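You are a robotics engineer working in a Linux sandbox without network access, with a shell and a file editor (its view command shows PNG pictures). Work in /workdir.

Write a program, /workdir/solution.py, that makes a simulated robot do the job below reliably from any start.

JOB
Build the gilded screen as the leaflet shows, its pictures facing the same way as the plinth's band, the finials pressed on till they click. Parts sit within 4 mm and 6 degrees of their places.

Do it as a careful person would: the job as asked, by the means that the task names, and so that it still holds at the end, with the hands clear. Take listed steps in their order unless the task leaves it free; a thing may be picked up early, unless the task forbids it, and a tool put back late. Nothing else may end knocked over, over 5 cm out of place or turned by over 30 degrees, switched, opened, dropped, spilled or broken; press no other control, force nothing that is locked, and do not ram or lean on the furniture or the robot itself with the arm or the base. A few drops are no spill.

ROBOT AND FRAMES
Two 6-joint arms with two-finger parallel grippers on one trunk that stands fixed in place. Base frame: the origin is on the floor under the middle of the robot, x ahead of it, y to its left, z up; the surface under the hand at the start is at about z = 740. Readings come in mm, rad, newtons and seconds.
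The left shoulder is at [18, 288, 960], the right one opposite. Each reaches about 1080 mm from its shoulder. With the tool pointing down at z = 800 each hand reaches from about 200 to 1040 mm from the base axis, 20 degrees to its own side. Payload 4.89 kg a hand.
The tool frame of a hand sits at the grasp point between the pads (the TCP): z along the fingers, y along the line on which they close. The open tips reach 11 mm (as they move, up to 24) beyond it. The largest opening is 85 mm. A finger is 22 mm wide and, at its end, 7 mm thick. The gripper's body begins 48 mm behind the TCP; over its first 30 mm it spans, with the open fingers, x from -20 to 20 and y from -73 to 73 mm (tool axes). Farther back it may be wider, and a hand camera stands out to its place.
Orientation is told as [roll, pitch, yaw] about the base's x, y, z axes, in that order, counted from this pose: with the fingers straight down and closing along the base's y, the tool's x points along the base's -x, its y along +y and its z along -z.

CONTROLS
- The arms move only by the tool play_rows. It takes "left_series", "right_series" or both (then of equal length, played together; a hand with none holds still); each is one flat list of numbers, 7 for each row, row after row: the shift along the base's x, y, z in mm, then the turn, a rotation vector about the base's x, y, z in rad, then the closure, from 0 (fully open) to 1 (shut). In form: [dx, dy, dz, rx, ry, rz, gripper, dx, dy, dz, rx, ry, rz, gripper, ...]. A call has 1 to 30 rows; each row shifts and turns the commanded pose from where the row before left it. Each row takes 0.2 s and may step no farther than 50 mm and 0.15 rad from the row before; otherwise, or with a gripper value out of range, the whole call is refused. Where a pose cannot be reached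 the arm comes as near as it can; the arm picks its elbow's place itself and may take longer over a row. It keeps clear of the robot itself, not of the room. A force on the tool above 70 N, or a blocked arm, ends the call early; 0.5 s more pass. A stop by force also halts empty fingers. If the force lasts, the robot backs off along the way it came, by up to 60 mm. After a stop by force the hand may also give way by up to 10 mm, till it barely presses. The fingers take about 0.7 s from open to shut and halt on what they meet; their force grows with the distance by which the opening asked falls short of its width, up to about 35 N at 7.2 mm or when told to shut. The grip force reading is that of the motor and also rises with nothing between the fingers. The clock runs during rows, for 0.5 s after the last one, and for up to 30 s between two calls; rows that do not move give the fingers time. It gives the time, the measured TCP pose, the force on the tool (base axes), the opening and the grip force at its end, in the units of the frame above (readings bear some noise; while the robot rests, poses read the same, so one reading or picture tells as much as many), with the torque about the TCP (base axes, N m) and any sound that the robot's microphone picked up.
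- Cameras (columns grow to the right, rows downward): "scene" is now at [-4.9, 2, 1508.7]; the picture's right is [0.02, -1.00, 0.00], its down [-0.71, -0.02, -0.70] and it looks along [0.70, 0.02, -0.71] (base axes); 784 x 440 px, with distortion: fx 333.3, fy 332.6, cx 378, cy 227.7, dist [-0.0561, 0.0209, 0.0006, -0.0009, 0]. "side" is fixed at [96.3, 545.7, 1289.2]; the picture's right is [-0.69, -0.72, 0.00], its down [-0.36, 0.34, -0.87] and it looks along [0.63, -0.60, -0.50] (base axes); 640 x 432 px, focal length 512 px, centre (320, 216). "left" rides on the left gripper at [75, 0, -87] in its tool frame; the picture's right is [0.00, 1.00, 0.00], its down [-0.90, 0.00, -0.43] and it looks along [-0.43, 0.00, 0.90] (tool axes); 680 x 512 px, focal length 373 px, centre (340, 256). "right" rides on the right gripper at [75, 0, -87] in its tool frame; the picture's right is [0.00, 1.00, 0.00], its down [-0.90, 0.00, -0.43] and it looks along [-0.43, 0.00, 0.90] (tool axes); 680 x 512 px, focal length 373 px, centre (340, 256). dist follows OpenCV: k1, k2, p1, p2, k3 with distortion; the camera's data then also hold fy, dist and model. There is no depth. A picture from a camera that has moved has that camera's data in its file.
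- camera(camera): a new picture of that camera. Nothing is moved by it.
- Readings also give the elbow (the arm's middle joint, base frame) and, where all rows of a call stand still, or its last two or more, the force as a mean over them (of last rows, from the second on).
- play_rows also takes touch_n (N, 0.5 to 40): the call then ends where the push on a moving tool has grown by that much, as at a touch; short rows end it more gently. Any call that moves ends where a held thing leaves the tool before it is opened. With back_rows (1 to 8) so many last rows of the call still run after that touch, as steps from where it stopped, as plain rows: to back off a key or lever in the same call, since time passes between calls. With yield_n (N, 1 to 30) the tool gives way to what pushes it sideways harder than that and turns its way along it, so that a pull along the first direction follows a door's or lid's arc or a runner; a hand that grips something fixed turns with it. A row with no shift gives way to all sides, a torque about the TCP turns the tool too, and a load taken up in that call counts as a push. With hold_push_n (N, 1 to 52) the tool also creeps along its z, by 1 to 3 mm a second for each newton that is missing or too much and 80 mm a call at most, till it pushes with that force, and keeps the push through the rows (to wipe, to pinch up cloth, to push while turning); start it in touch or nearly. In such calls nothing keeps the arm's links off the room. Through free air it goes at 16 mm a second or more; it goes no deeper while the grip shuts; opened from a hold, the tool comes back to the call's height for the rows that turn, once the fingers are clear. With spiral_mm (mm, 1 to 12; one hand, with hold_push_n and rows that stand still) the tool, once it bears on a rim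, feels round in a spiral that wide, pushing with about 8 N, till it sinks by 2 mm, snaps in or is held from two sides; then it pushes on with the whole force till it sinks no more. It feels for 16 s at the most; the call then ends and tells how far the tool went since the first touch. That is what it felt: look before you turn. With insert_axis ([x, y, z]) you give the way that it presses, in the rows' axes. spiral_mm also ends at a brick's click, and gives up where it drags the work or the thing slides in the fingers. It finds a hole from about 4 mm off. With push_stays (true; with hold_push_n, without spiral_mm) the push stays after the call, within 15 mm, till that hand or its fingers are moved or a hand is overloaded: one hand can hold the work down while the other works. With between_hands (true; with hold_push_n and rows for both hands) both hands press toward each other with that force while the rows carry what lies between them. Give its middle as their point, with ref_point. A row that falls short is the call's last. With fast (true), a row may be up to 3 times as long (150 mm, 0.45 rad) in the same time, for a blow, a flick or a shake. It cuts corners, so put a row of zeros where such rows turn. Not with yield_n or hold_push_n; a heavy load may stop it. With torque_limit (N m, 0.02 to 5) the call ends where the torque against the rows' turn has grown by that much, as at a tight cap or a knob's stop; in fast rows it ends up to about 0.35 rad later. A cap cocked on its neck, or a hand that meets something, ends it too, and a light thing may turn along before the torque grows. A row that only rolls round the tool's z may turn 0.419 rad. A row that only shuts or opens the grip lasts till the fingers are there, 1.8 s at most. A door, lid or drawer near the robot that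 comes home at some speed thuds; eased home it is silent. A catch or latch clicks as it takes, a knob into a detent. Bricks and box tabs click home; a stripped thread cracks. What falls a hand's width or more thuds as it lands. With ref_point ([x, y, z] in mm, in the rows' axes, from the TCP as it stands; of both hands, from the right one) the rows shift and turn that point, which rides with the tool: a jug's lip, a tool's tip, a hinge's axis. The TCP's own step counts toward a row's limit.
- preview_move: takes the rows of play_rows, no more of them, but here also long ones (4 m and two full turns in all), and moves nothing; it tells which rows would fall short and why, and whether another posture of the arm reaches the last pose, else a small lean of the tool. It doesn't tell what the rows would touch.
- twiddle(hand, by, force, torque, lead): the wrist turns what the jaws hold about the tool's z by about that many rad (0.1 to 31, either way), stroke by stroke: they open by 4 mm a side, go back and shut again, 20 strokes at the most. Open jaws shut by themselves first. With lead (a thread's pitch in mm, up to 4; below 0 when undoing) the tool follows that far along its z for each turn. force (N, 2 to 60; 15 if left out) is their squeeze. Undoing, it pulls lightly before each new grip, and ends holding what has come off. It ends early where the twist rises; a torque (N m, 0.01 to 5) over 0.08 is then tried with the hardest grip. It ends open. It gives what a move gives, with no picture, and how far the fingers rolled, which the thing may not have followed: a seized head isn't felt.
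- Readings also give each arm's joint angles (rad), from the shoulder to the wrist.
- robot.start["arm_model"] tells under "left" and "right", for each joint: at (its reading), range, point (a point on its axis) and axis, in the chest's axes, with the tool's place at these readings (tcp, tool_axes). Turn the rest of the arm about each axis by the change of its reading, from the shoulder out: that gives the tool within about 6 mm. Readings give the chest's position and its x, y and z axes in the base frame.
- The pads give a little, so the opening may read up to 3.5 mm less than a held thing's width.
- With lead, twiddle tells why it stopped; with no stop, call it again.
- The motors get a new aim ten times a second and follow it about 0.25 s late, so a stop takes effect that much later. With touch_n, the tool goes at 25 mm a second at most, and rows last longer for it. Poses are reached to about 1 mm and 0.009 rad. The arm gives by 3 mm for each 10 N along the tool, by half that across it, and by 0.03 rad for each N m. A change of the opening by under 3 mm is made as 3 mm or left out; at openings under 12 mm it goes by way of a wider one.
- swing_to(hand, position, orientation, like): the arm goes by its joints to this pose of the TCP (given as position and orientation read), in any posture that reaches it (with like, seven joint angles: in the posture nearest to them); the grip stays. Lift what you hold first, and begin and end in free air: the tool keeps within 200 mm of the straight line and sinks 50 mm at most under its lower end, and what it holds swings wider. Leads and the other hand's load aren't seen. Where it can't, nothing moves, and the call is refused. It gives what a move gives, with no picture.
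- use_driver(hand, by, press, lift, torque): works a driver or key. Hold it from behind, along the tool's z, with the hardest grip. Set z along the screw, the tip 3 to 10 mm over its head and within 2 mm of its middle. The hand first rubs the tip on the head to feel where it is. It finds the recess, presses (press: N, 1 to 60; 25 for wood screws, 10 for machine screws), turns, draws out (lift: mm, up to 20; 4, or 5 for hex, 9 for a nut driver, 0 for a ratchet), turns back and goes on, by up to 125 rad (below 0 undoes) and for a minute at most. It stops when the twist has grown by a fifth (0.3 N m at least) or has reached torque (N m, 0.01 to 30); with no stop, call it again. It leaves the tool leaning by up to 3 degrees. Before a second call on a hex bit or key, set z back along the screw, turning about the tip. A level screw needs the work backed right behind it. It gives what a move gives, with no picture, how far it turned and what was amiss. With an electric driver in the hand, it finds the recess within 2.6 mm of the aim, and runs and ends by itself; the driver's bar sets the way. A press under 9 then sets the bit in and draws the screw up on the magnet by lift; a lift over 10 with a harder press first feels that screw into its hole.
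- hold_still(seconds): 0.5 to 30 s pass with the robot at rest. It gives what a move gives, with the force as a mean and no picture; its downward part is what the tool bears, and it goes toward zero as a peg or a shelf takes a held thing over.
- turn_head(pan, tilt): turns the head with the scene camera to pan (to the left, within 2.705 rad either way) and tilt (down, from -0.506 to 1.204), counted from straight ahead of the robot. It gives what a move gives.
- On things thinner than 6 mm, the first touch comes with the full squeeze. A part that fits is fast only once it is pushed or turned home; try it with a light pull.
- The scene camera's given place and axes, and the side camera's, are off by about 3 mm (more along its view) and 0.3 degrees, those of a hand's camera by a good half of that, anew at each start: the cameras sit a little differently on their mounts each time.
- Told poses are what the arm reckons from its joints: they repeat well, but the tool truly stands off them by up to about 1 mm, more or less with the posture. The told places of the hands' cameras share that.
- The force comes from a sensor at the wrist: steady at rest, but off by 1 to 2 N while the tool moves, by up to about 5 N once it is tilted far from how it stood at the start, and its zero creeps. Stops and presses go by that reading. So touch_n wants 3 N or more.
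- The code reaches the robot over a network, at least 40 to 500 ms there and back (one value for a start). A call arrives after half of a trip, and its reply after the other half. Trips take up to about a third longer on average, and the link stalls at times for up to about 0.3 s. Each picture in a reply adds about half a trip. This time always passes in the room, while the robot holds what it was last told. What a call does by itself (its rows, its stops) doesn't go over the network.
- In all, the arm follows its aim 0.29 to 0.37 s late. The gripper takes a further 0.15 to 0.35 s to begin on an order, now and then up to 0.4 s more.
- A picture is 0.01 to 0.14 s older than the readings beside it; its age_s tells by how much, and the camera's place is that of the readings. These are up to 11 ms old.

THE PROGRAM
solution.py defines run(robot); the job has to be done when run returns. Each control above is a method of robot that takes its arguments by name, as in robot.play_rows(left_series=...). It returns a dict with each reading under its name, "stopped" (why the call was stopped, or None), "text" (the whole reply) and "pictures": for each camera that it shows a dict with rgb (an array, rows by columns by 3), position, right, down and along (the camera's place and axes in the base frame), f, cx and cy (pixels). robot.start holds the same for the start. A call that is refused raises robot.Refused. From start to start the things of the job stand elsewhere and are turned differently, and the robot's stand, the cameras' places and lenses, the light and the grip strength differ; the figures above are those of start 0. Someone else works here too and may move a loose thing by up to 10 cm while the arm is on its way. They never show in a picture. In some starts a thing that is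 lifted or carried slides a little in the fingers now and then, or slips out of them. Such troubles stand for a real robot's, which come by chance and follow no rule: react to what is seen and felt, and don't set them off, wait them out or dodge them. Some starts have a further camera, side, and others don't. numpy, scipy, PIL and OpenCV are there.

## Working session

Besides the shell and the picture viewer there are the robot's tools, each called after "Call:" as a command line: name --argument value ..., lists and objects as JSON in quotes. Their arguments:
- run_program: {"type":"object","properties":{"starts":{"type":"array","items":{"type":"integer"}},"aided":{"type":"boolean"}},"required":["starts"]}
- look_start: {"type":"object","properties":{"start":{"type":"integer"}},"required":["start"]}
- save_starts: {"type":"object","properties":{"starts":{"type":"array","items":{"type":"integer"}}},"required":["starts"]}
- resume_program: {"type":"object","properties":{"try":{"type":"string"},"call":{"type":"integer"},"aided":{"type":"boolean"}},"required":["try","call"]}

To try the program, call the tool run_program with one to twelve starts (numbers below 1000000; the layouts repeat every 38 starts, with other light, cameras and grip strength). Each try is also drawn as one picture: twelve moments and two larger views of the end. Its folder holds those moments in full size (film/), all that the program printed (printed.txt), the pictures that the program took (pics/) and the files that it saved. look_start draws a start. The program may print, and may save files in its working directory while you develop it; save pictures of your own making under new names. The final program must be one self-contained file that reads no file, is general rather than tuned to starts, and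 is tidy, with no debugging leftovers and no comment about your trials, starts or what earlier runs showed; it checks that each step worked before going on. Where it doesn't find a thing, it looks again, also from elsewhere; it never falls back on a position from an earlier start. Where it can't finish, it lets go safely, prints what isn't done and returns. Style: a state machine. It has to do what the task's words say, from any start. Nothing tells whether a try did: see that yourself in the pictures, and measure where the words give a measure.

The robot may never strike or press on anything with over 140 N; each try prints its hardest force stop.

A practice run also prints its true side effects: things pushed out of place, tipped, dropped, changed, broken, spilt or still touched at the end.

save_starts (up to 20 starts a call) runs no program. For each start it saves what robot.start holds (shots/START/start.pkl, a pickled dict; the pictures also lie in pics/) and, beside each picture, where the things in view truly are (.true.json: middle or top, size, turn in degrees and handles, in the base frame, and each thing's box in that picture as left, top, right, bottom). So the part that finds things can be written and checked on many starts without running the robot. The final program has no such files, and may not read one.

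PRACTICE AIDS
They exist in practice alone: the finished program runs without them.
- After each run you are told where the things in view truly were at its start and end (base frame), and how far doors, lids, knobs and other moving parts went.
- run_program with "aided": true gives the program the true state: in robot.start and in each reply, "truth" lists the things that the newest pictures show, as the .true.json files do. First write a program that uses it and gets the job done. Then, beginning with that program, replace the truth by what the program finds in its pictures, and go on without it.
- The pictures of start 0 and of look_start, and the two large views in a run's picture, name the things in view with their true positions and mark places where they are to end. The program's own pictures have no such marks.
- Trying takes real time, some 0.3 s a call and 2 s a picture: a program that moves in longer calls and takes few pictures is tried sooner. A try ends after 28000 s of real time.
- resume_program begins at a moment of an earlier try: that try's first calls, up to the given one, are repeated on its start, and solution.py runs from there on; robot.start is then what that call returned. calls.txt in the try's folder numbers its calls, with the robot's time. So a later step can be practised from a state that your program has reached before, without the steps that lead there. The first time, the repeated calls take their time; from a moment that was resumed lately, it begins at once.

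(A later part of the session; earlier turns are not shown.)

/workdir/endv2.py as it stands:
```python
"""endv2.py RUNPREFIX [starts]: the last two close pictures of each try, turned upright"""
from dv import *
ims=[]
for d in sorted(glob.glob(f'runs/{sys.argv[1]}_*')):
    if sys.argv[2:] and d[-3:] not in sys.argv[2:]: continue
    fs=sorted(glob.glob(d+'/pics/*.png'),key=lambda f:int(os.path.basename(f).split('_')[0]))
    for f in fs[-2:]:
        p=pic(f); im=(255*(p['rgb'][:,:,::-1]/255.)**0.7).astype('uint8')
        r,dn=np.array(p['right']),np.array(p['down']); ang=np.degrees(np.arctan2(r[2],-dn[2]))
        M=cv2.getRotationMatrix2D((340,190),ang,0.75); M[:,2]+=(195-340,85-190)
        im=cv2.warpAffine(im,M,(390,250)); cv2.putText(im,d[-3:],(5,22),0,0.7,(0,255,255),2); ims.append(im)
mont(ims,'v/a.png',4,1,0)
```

View /workdir/v/a.png

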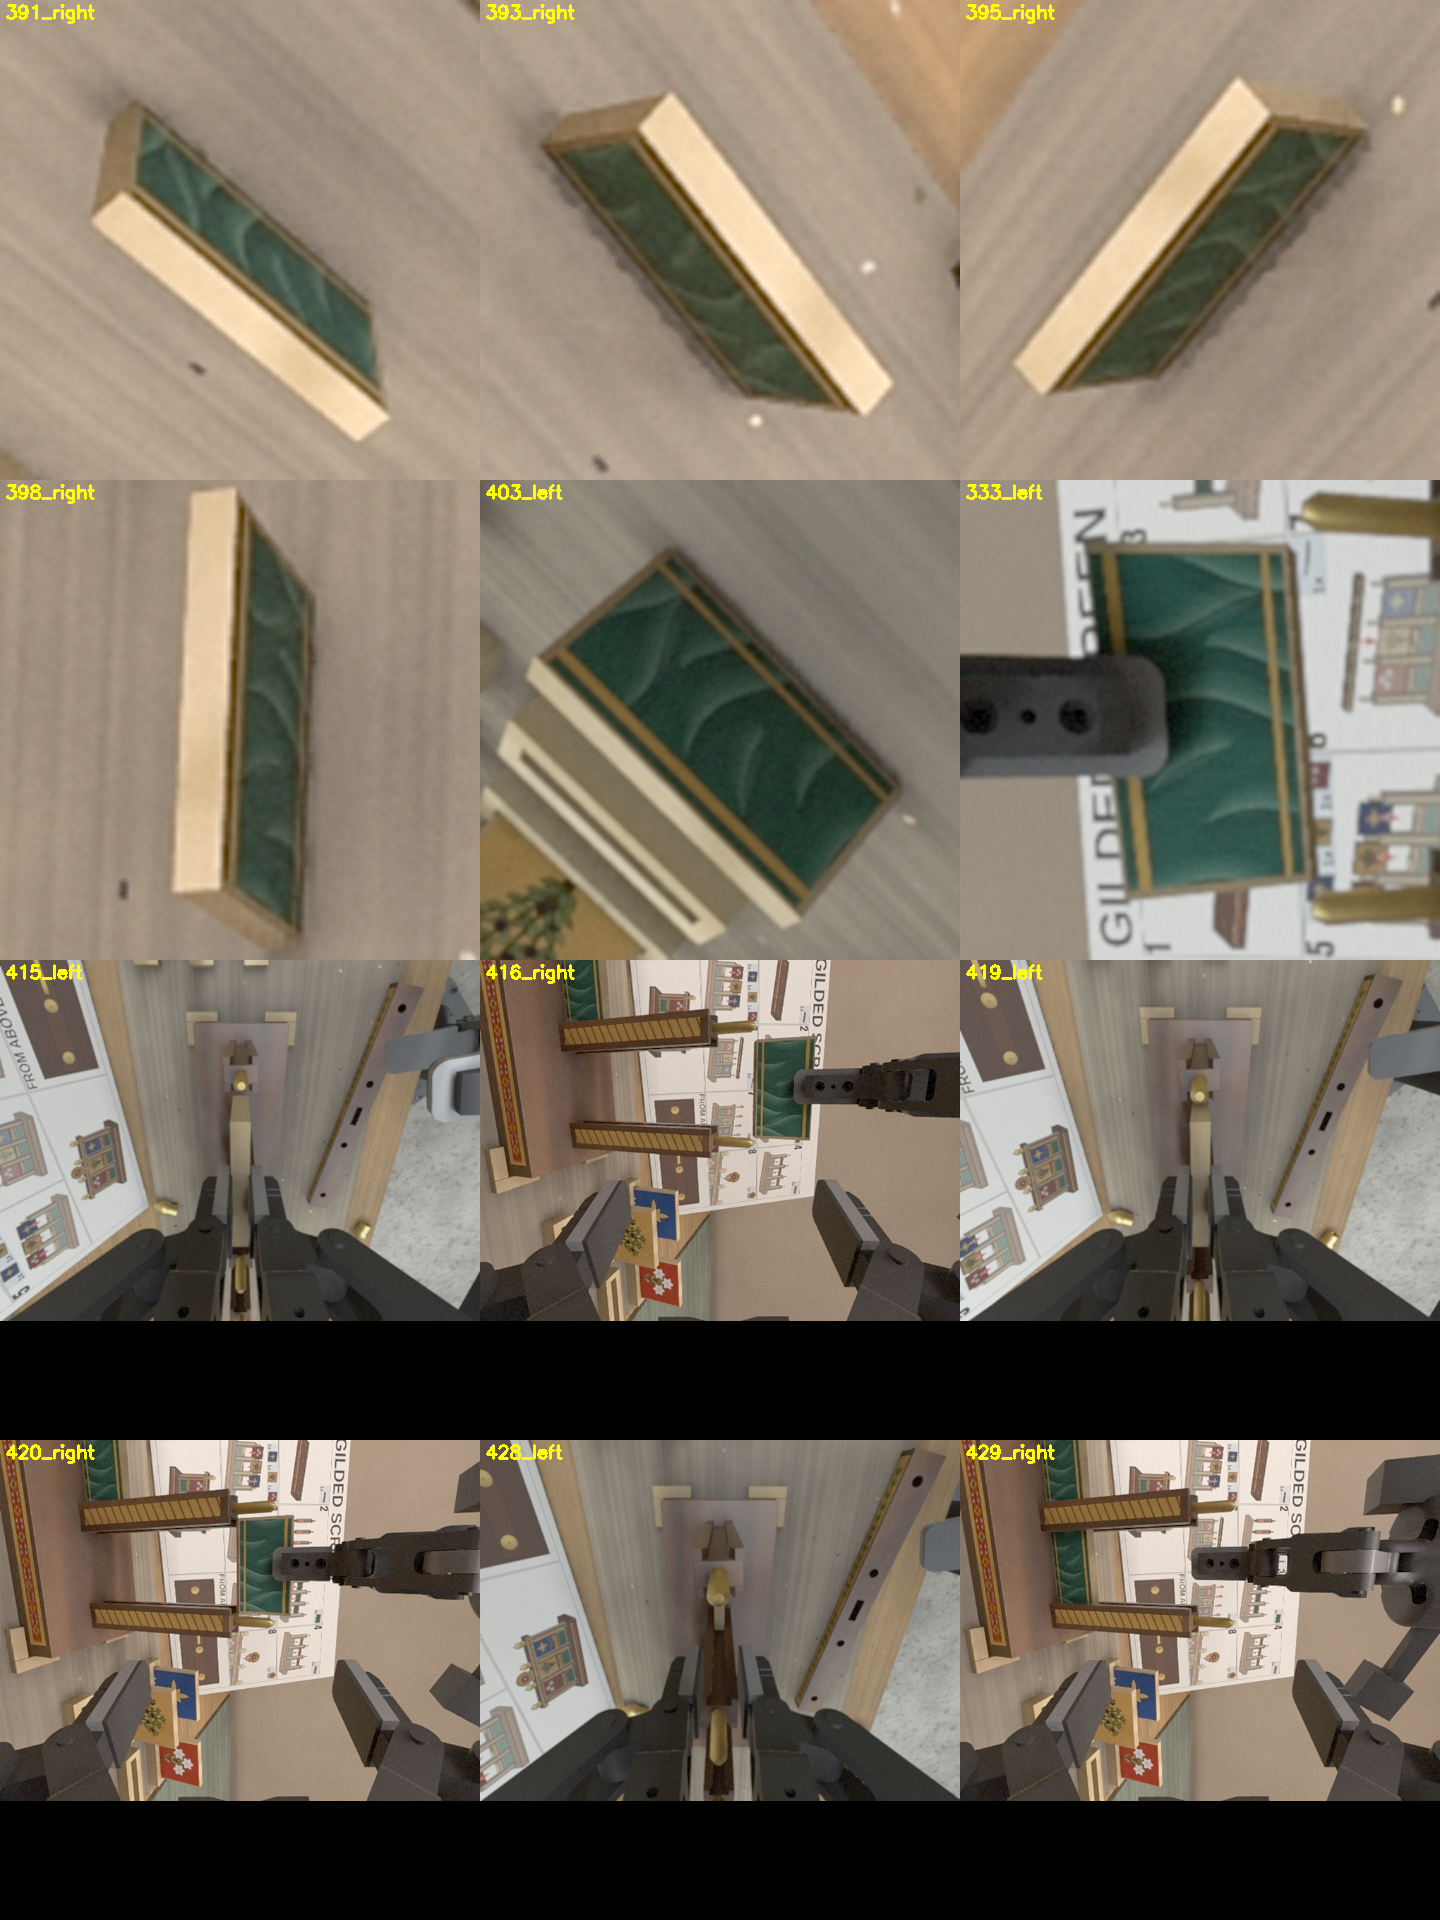

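```bash
cd /workdir && wc -l src/*.py && sed -n 1,420p src/j_job.py
```

```text
    14 src/a_head.py
   153 src/b_geom.py
    93 src/c_shape.py
   116 src/d_arm.py
   275 src/d_parts.py
   233 src/e_view.py
   356 src/f_hand.py
   499 src/g_scene.py
   256 src/h_plan.py
   495 src/j_job.py
   109 src/z_dev.py
  2599 total


# ------------------------------------------------------------------ the job

class State(enum.Enum):
    PREPARE = 'calibrate the hand cameras and clear the view'
    LOCATE = 'find the jig from afar'
    SURVEY = 'look over the whole table'
    SEARCH = 'look round for a part that is not where it was'
    CHOOSE = 'pick the next slot, its part and the grasp'
    APPROACH = 'come near the part and see where it lies'
    GRASP = 'take the part and lift it'
    HAND_OVER = 'pass the part to the other hand'
    REPLAN = 'plan anew for the part as it is held'
    CARRY = 'bring the part over its slot'
    ALIGN = 'line the part up by sight'
    PROBE = 'feel for the mouth of the slot'
    INSERT = 'lower the part by touch'
    SNAP = 'push the finial on till it clicks'
    RELEASE = 'let go and draw back'
    CHECK = 'see whether the part sits'
    INSPECT = 'take a closer look at a part that does not seem to sit'
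    PRESS = 'press the part home with a finger tip'
    REVIEW = 'see whether the finials and the crest are still on'
    RECOVER = 'get clear after a trouble'
    SET_DOWN = 'lay the part down on a free spot'
    FINISH = 'take the hands away'
    DONE = 'done'


MOST_TROUBLES = 14
MOST_SURVEYS = 4
MOST_PRESSES = 2
# How far above its seat a part may be seen and still count as home.
HOME = 3.5
HEAD_TURNS = ((0, 0.79), (0.35, 0.7), (-0.35, 0.7), (0, 0.55))
# Where a part is tried, in turn, round the place that it was aimed at; sight is least sure along x.
PROBES = sorted(lattice((X, 2, 1), (Y, 1, 1)), key=lambda offset: norm(offset * (1, 2.1, 1)))


class Job:
    """The state machine: each state is a method that returns the next state."""

    def __init__(self, robot):
        self.link = Link(robot)
        self.hands = [Hand(side, self.link) for side in ('left', 'right')]
        self.hands[0].other, self.hands[1].other = self.hands[::-1]
        self.scene = None
        self.plan = None
        self.seat = None
        self.lost_at = self.doubted = self.suspects = None
        self.finished = {}
        self.surveys = self.troubles = self.presses = 0

    def run(self, state=State.PREPARE):
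        while state is not State.DONE:
            try:
                state = getattr(self, state.name.lower())()
            except (Trouble, ValueError) as trouble:
                print(f'While trying to {state.value}: {trouble}.')
                self.troubles += 1
                if state is State.FINISH:
                    break
                state = State.FINISH if self.troubles > MOST_TROUBLES + 3 else State.RECOVER
        steps = self.scene.steps if self.scene else leaflet_steps()
        left = [slot.kind.name for step in steps for slot in step if slot not in self.finished]
        print('Not done, or not seen in place: ' + ', '.join(left) + '.' if left else 'The screen is built.')

    @property
    def hand(self):
        """The hand that holds the part of the plan, or is to take it."""
        return self.plan.legs[0].hand

    def park(self, *hands):
        for hand in hands:
            if apart(hand.tool, hand.home) > 20:
                hand.travel(hand.home, self.scene.obstacles())

    # Finding things

    def overview(self):
        return View(self.link.call('camera', camera='scene')['pictures']['scene'])

    def look_from(self, targets):
        """Takes a picture of each (point, direction of sight, distance) with the hand that does it best."""
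        scene, shots, tours = self.scene, [], {hand: [] for hand in self.hands}
        obstacles = scene.obstacles() + placed(scene.jig, [UNSEEN_POSTS] if scene.missing(POST) else [])
        for target, sight, distance in targets:
            def askew(eye):
                return 4 * angle_between(unit(target - eye), sight)

            offers = [(cost + norm(hand.arm.base - target) / 500 + farther / 100, tool, hand)
                      for hand in self.hands for farther in (0, 25)
                      for cost, tool in itertools.islice(
                          hand.viewpoints(target, distance + farther, obstacles, askew, hand.home), 1)]
            if offers:
                _, tool, hand = min(offers, key=lambda offer: offer[0])
                tours[hand].append(tool)
        self.park(*self.hands)
        for hand, tools in tours.items():
            while tools:
                tools.sort(key=lambda tool: apart(tool, hand.tool))
                if hand.visit([(0, tools.pop(0))], obstacles):
                    shots.append((hand, hand.look()))
            hand.travel(hand.home, obstacles)
        if not shots:
            raise Trouble('no hand gets to where it could see')
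        return shots

    def prepare(self):
        for hand in self.hands:
            hand.calibrate()
            hand.goes(hand.home, [UNSEEN])
        return State.LOCATE

    def locate(self):
        for pan, tilt in HEAD_TURNS:
            self.link.call('turn_head', pan=pan, tilt=tilt)
            view = self.overview()
            jig, quality = find_plinth(view)
            if quality > 0.35:
                self.scene = self.scene or Scene(jig)
                self.scene.jig = jig
                self.scene.find_leaflet([view])
                return State.SURVEY
        raise Trouble('the plinth is nowhere to be seen')

    def survey(self):
        scene, turn = self.scene, heading(0.9 * self.surveys * (-1) ** self.surveys)
        self.surveys += 1
        shots = self.look_from([(apply(scene.jig, (x, y, BOARD_TOP)), np.sin(lean) * turn - np.cos(lean) * Z, 300)
                                for x, lean in ((-140, 0.37), (-10, 0.6), (100, 0.15))
                                for y in (-350, -180, -10, 150, 300, 440)])
        views = [view for _, view in shots]
        if not scene.find_jig(views):
            return State.LOCATE if self.surveys < MOST_SURVEYS else State.FINISH
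        for hand in self.hands:
            own = [view for owner, view in shots if owner is hand]
            hand.neutral = scene.board_tint(own, hand.neutral)
            for view in own:
                view.neutral = hand.neutral
        scene.find_leaflet(views + [self.overview()])
        scene.take_stock(views, scene.ground(), thorough=self.surveys > 1 or bool(scene.built()))
        return State.SURVEY if self.surveys < 2 and any(map(scene.missing, KINDS)) else State.CHOOSE

    def search(self):
        middle = apply(inverse(self.scene.jig), self.lost_at) * (1, 1, 0) + BOARD_TOP * Z
        shots = self.look_from([(apply(self.scene.jig, middle + 50 * heading(turn)),
                                 unit(-0.5 * heading(turn) - Z), 280) for turn in np.pi / 4 + np.arange(4) * QUARTER])
        self.scene.take_stock([view for _, view in shots], self.scene.ground(middle, (170, 170)))
        return State.SURVEY if any(map(self.scene.missing, KINDS)) and not self.surveys else State.CHOOSE

    def lose(self, place):
        """Notes that the part of the plan has to be found again, about at this place."""
        print(f'Looking for the {self.plan.part.kind.name} again.')
        if self.plan.part in self.scene.parts:
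            self.scene.parts.remove(self.plan.part)
        self.lost_at, self.plan = place, None
        self.troubles += 1
        return State.SEARCH

    # Taking a part

    def choose(self):
        scene, self.plan, self.presses = self.scene, None, 0
        if self.doubted:
            # A part whose paint shows in its slot, and that has turned up nowhere else, is there.
            self.doubted.filled, self.doubted = scene.missing(self.doubted.kind) > 0, None
        slots = scene.next_slots()
        if self.troubles > MOST_TROUBLES:
            return State.FINISH
        if not slots:
            return State.REVIEW
        parts = [part for part in scene.parts if part.kind in [slot.kind for slot in slots]]
        parts = [part for part in parts if part.caught] or parts
        middle = np.mean([part.centre for part in parts] or [0 * X], 0)
        slots.sort(key=lambda slot: -norm(apply(scene.jig, slot.joint) - middle))
        for squeeze in (0, SQUEEZE):
            self.plan = best_plan([[Planner(self.hands, scene, part, slot, squeeze)
                                    for part in parts if part.kind is slot.kind] for slot in slots])
            if self.plan:
                return State.APPROACH
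        return State.SURVEY if self.surveys < MOST_SURVEYS else State.FINISH

    def approach(self):
        scene, hand, part, legs = self.scene, self.hand, self.plan.part, self.plan.legs
        grasp, planned, views = legs[0].grasp, part.pose, []
        hand.tried.append(part.pose @ grasp.tool)
        self.park(hand.other)
        for close in (False, True):
            standoff = back(part.pose @ grasp.tool, STANDOFF)
            if close:
                hand.travel(standoff, scene.obstacles(), legs[0].opening)
            elif not hand.visit(self.side_views(part, standoff), scene.obstacles()):
                continue
            views.append(hand.look())
            if not scene.follow(part, views, 1.2 if len(views) > 1 else 3, 1.2):
                return self.lose(part.centre)
            if part.kind.moved(planned, part.pose) > 3:
                cost, leg = Planner(self.hands, scene, part, self.plan.slot, legs[0].squeeze).take(hand, grasp)
                if cost == np.inf:
                    self.troubles += 1
                    return State.CHOOSE
                legs[0] = leg
        hand.asked = legs[0].opening
        return State.GRASP

    def side_views(self, part, standoff):
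        """Poses from which the hand sees a part from another side than at its standoff."""
        marks, in_way = apply(part.pose, part.kind.shape.points[::10]), self.scene.solids(part)
        own, face = unit(part.centre - apply(standoff, CAMERA)), part.pose[:3, 0]

        def cost(eye):
            sight = unit(part.centre - eye)
            return (4 * hidden(eye, marks, in_way).mean() + 3 * max(sight @ own - 0.5, 0) + 2 * (sight[2] + 0.75) ** 2
                    - 0.5 * sight[0] - (sight @ face if part.holder or part.kind.motif else 0))

        return self.hand.viewpoints(part.centre, 150 + 0.8 * part.kind.radius, self.scene.obstacles(), cost, standoff)

    def grasp(self):
        hand, part, grasp = self.hand, self.plan.part, self.plan.legs[0].grasp
        hand.seize(part, grasp)
        self.scene.parts.remove(part)
        if part.caught:
            # Drawn out askew, it would take the posts along.
            upright = about(part.pose, part.kind.sole.mean(0), part.kind.righting(part.pose))
            hand.feel(upright @ grasp.tool, 8, step=2)
        hand.move(raised(hand.tool, 40), step=8)
        return self.onward()

    def onward(self):
        if self.plan.twin is None:
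            return State.SET_DOWN
        return State.HAND_OVER if len(self.plan.legs) > 1 else State.CARRY

    def has_slid(self):
        """Whether the part lies so differently in the fingers that the plan may not hold."""
        return self.plan.part.kind.moved(inverse(self.plan.legs[0].grasp.tool), self.hand.grip) > 7

    def hand_over(self):
        giver, leg, part = self.hand, self.plan.legs[1], self.plan.part
        taker, kind, obstacles = leg.hand, part.kind, self.scene.obstacles()
        self.park(taker)
        giver.travel(leg.meeting @ inverse(giver.grip), obstacles)
        taker.travel(back(leg.meeting @ leg.grasp.tool, CLEAR), obstacles, leg.opening)
        views = [taker.look(), giver.look()]
        held, quality = fit_held(kind, giver.tool @ giver.grip, views, [], giver.tool)
        if quality < 0.4:
            raise Trouble(f'the {kind.name} is not to be seen in the fingers')
        part.pose = giver.regrip(held)
        if self.has_slid():
            return State.REPLAN
        taker.seize(part, leg.grasp)
        self.plan.legs.pop(0)
        giver.let_go()
        self.park(giver)
        return self.onward()

    def replan(self):
        plan = Planner(self.hands, self.scene, self.plan.part, self.plan.slot).from_hand(self.hand)
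        if plan is None:
            return State.SET_DOWN
        self.plan = plan
        return self.onward()

    # Setting a part in

    def tool_at(self, height):
        """The pose of the tool that holds the part so far above its seat."""
        return raised(self.seat @ self.plan.twin, height) @ inverse(self.hand.grip)

    def carry(self):
        slot = self.plan.slot
        self.seat = self.scene.jig @ slot.seat
        above = self.tool_at(slot.kind.stroke + HOVER + SLIDE)
        self.hand.travel(shifted(above, -slot.kind.peek * self.seat[:3, 0]), self.scene.obstacles())
        self.post_watcher(self.hand, self.tool_at(self.plan.sink))
        return State.ALIGN

    def post_watcher(self, hand, low):
        """Brings the idle hand's camera to where it sees the joint, clear of the hand on its way down to low."""
        scene, slot = self.scene, self.plan.slot
        joint = apply(scene.jig, slot.joint)
        swept = hand.body() + hand.boxes(low, WIDEST) + hand.boxes(back(low, CLEAR), WIDEST)
        in_way = gripper_boxes(hand.tool, hand.opening) + scene.solids(slot)
        held = corners(placed(raised(self.seat, slot.kind.stroke + HOVER), slot.kind.shape.hull))
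        marks = np.vstack([held[held[:, 2] < joint[2] + 60], joint + lattice((X, 12, 12), (Y, 12, 12)) + Z])
        own = unit(joint - apply(hand.tool, CAMERA))

        def cost(eye):
            sight = unit(joint - eye)
            return (4 * hidden(eye, marks, in_way).mean() + 2 * (sight @ own) ** 2 + 1.5 * sight[1] ** 2
                    + 2 * (sight[2] + 0.5) ** 2)

        places = hand.other.viewpoints(joint + 5 * Z, max(200, 1.9 * slot.kind.radius), scene.obstacles() + swept,
                                       cost, hand.other.home)
        if not hand.other.visit(places, scene.obstacles()):
            self.park(hand.other)

    def views_of_slot(self):
        joint = apply(self.scene.jig, self.plan.slot.joint)
        return [hand.look() for hand in (self.hand, self.hand.other) if norm(hand.tool[:3, 3] - joint) < 300]

    def align(self):
        hand, slot = self.hand, self.plan.slot
        kind = slot.kind
        for _ in range(6):
            views = self.views_of_slot()
            held, self.seat, quality = self.scene.measure(views, slot, hand.tool @ hand.grip, hand.tool)
            if quality < 0.4:
                raise Trouble(f'the {kind.name} is not to be seen in the fingers')
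            held = hand.regrip(right_way_up(kind, held, views, self.scene.solids()))
            if self.has_slid():
                return State.REPLAN
            goal = self.tool_at(kind.stroke + 4)
            miss = np.linalg.norm(apply(goal @ hand.grip, kind.sole) - apply(held, kind.sole), axis=1).max()
            if hand.tool[2, 3] > goal[2, 3] + HOVER:
                hand.move(self.tool_at(kind.stroke + HOVER + SLIDE), step=8)
            hand.aim(goal)
            if miss < 2.5:
                return State.PROBE
        raise Trouble(f'the {kind.name} could not be lined up')

    def probe(self):
        hand, above = self.hand, self.hand.tool
        self.link.heard.clear()
        for offset in PROBES:
            if offset.any():
                hand.move(shifted(above, offset), step=1)
            if hand.feel(raised(hand.tool, -10), 5, step=1) < 1.5:
                self.seat = shifted(self.seat, offset)
                return State.INSERT
            hand.move(raised(hand.tool, above[2, 3] - hand.tool[2, 3]), step=2)
        raise Trouble(f'the {self.plan.slot.kind.name} did not go in')

    def insert(self):
        hand, kind, sink = self.hand, self.plan.slot.kind, self.plan.sink
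        if kind.stroke > sink + 20:
            hand.feel(self.tool_at(sink + 5), 8)
        low = self.tool_at(sink)[2, 3]
        hand.feel(raised(hand.tool, low - hand.tool[2, 3] - (0 if sink else 5)), 5, step=1)
        if hand.tool[2, 3] > low + (6 if kind is FINIAL else 4.5):
            raise Trouble(f'the {kind.name} stuck on its way down')
        return State.SNAP if kind is FINIAL else State.RELEASE

    def snap(self):
        for force in (20, 30):
            if not self.link.clicked():
                self.hand.feel(raised(self.hand.tool, -14), force, step=1)
        return State.RELEASE

    def release(self):
        self.plan.slot.filled = True
        slid = max(self.tool_at(self.plan.sink)[2, 3] - self.hand.tool[2, 3], 0)
        self.hand.let_go(self.plan.legs[0].grasp.width, slid + (5 if self.plan.slot.kind is FINIAL else 2))
        return State.CHECK

    def height_over_seat(self, plan, views):
        """How far above its seat the views show a part; None if they don't show it in line with the seat."""
        scene, slot, twin = self.scene, plan.slot, plan.twin
        kind, self.seat = slot.kind, scene.jig @ slot.seat
        found, self.seat, quality = scene.measure(views, slot, self.seat @ twin)
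        offset = apply(found, kind.centre) - apply(self.seat @ twin, kind.centre)
        if (quality < 0.35 or paint_share(kind, found, views, scene.solids(slot)) < 0.45 or offset[2] < -5
                or norm(offset[:2]) > 4 or angle_between(found[:3, 2], Z) > np.radians(6)):
            return None
        plan.part.pose = found
        return offset[2]

    def sits(self, height):
        """Whether a part seen at this height is home; a finial has to have clicked or to have been pressed."""
        if height is None or height > HOME:
            return False
        return self.plan.slot.kind is not FINIAL or self.link.clicked() or self.presses > 0

    def accept(self):
        self.finished[self.plan.slot], self.troubles, self.surveys = self.plan, 0, 0
        for hand in self.hands:
            hand.tried, hand.by_touch = [], False
        return State.CHOOSE

    def check(self):
        views = self.views_of_slot()
        return self.accept() if views and self.sits(self.height_over_seat(self.plan, views)) else State.INSPECT

    def inspect(self):
        slot, part = self.plan.slot, self.plan.part
        middle = apply(self.seat, slot.kind.centre)
        shots = self.look_from([(middle, unit(X + aside * Y - 0.6 * Z), 200 + slot.kind.radius)
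                                for aside in (-0.5, 0.5)])
        views = [view for _, view in shots]
        height = self.height_over_seat(self.plan, views)
        if self.sits(height):
            return self.accept()
        if height is None and not self.scene.find_caught(part, slot, self.plan.twin, views):
            paint = paint_share(slot.kind, part.pose, views, self.scene.solids(slot), unseen=0)
            slot.filled, self.doubted = False, slot if paint > 0.6 else None
            return self.lose(middle)
        deep = corners(part.hull)[:, 2].max() < apply(self.scene.jig, slot.joint)[2]
        if self.presses < MOST_PRESSES and (height is not None or deep):
            return State.PRESS
        print(f'The {slot.kind.name} does not sit; taking it again.')
        slot.filled, part.holder, part.caught = False, [], True
        self.scene.parts.append(part)
        self.troubles += 1
        return State.CHOOSE

    def press(self):
        scene, slot, part = self.scene, self.plan.slot, self.plan.part
        self.presses += 1
        top = apply(part.pose, part.kind.centre)
        top[2] = corners(part.hull)[:, 2].max()
        depth = min(part.pose[2, 3] - self.seat[2, 3], 25)
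        hand, tool = pressing_pose(self.hands, top, depth, scene.obstacles(slot))
        self.plan.legs[0].hand = hand
        hand.travel(raised(tool, STANDOFF), scene.obstacles() + part.hull, 0)
        self.post_watcher(hand, raised(tool, -depth))
        hand.feel(raised(tool, -depth - 5), 8, step=2)
        for force in (25, 40) if part.kind is FINIAL else (14,):
            if not self.link.clicked():
```

```bash
cd /workdir && sed -n 420,900p src/j_job.py
```

```text
            if not self.link.clicked():
                hand.feel(raised(hand.tool, -18), force, step=1)
        hand.move(raised(tool, STANDOFF), step=8)
        hand.spread(WIDEST, scene.obstacles() + part.hull)
        return State.CHECK

    def review(self):
        if self.suspects is None:
            plans = [plan for slot, plan in self.finished.items() if slot.kind in (FINIAL, CREST)]
            self.suspects = [plan for plan in plans if plan.slot.kind is FINIAL and self.link.popped]
            shots = self.look_from([(apply(self.scene.jig, (0, y, 140)), unit(X - 0.5 * Z), 270) for y in (-50, 50)])
            for plan in plans:
                height = self.height_over_seat(plan, [copy.copy(view) for _, view in shots])
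                if plan not in self.suspects and (height is None or height > HOME):
                    self.suspects.append(plan)
        if not self.suspects:
            return State.FINISH
        self.plan = self.finished.pop(self.suspects.pop().slot)
        self.seat = self.scene.jig @ self.plan.slot.seat
        self.link.heard.clear()
        return State.INSPECT

    # Troubles

    def recover(self):
        if self.scene is None:
            return State.LOCATE if self.troubles < 3 else State.DONE
        if self.plan is None:
            return State.CHOOSE
        hand, slot, part = self.hand, self.plan.slot, self.plan.part
        if not hand.other.part and hand.other.asked == 0:
            hand.other.let_go(WIDEST)
        if part in self.scene.parts:
            if gaps(placed(hand.tool, finger_boxes(hand.opening)), part.hull).min() < 15:
                hand.let_go(self.plan.legs[0].opening - RELEASE)
            return State.CHOOSE
        self.seat = self.scene.jig @ slot.seat
        held = hand.tool @ hand.grip
        near = self.plan.twin is not None and norm((apply(held, part.kind.centre) - self.seat[:3, 3])[:2]) < 25
        if not hand.part:
            if hand.asked == 0 and hand.opening > 4 and not slot.filled:
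                # The part has slid through the fingers and hangs by a thinner end.
                self.park(hand.other)
                self.lower(hand)
            hand.let_go(hand.opening if slot.filled else self.plan.legs[0].grasp.width)
            slot.filled = near or slot.filled
            return State.CHECK if slot.filled else self.lose(held[:3, 3])
        if near:
            hand.move(raised(hand.tool, max(self.tool_at(slot.kind.stroke + HOVER)[2, 3] - hand.tool[2, 3], 0)), step=5)
        return State.SET_DOWN if self.troubles % 3 == 0 or self.troubles > MOST_TROUBLES else State.REPLAN

    def lower(self, hand):
        """Goes straight down till what the hand holds stands on something."""
        hand.feel(raised(hand.tool, self.scene.jig[2, 3] + TABLE_TOP - hand.tool[2, 3]), 4, step=2)

    def set_down(self):
        hand, part = self.hand, self.plan.part
        tool = resting_pose(hand, self.scene)
        self.park(hand.other)
        hand.travel(raised(tool, 15 + SLIDE), self.scene.obstacles())
        hand.feel(raised(tool, -12), 4, step=2)
        place = apply(hand.tool @ hand.grip, part.kind.centre)
        hand.let_go()
        return self.lose(place)

    def finish(self):
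        for hand in self.hands:
            if hand.part:
                self.lower(hand)
                hand.let_go()
        self.park(*self.hands)
        return State.DONE


def run(robot):
    Job(robot).run()
```

```bash
cd /workdir && python endv2.py 038 && grep -n "two_faced\|lost_at\|self.lose(\|parts.remove" src/*.py
```

```text
src/d_parts.py:88:        self.two_faced = any(normal is None or normal[0] > 0 for _, _, normal in paints)
src/g_scene.py:372:            yaws = turn_between(UPRIGHT, self.jig)[2] + np.arange(2 if kind.two_faced else 4) * QUARTER
src/g_scene.py:418:                self.parts.remove(part)
src/j_job.py:51:        self.lost_at = self.doubted = self.suspects = None
src/j_job.py:147:        middle = apply(inverse(self.scene.jig), self.lost_at) * (1, 1, 0) + BOARD_TOP * Z
src/j_job.py:157:            self.scene.parts.remove(self.plan.part)
src/j_job.py:158:        self.lost_at, self.plan = place, None
src/j_job.py:198:                return self.lose(part.centre)
src/j_job.py:223:        self.scene.parts.remove(part)
src/j_job.py:398:            return self.lose(middle)
src/j_job.py:466:            return State.CHECK if slot.filled else self.lose(held[:3, 3])
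src/j_job.py:483:        return self.lose(place)
```

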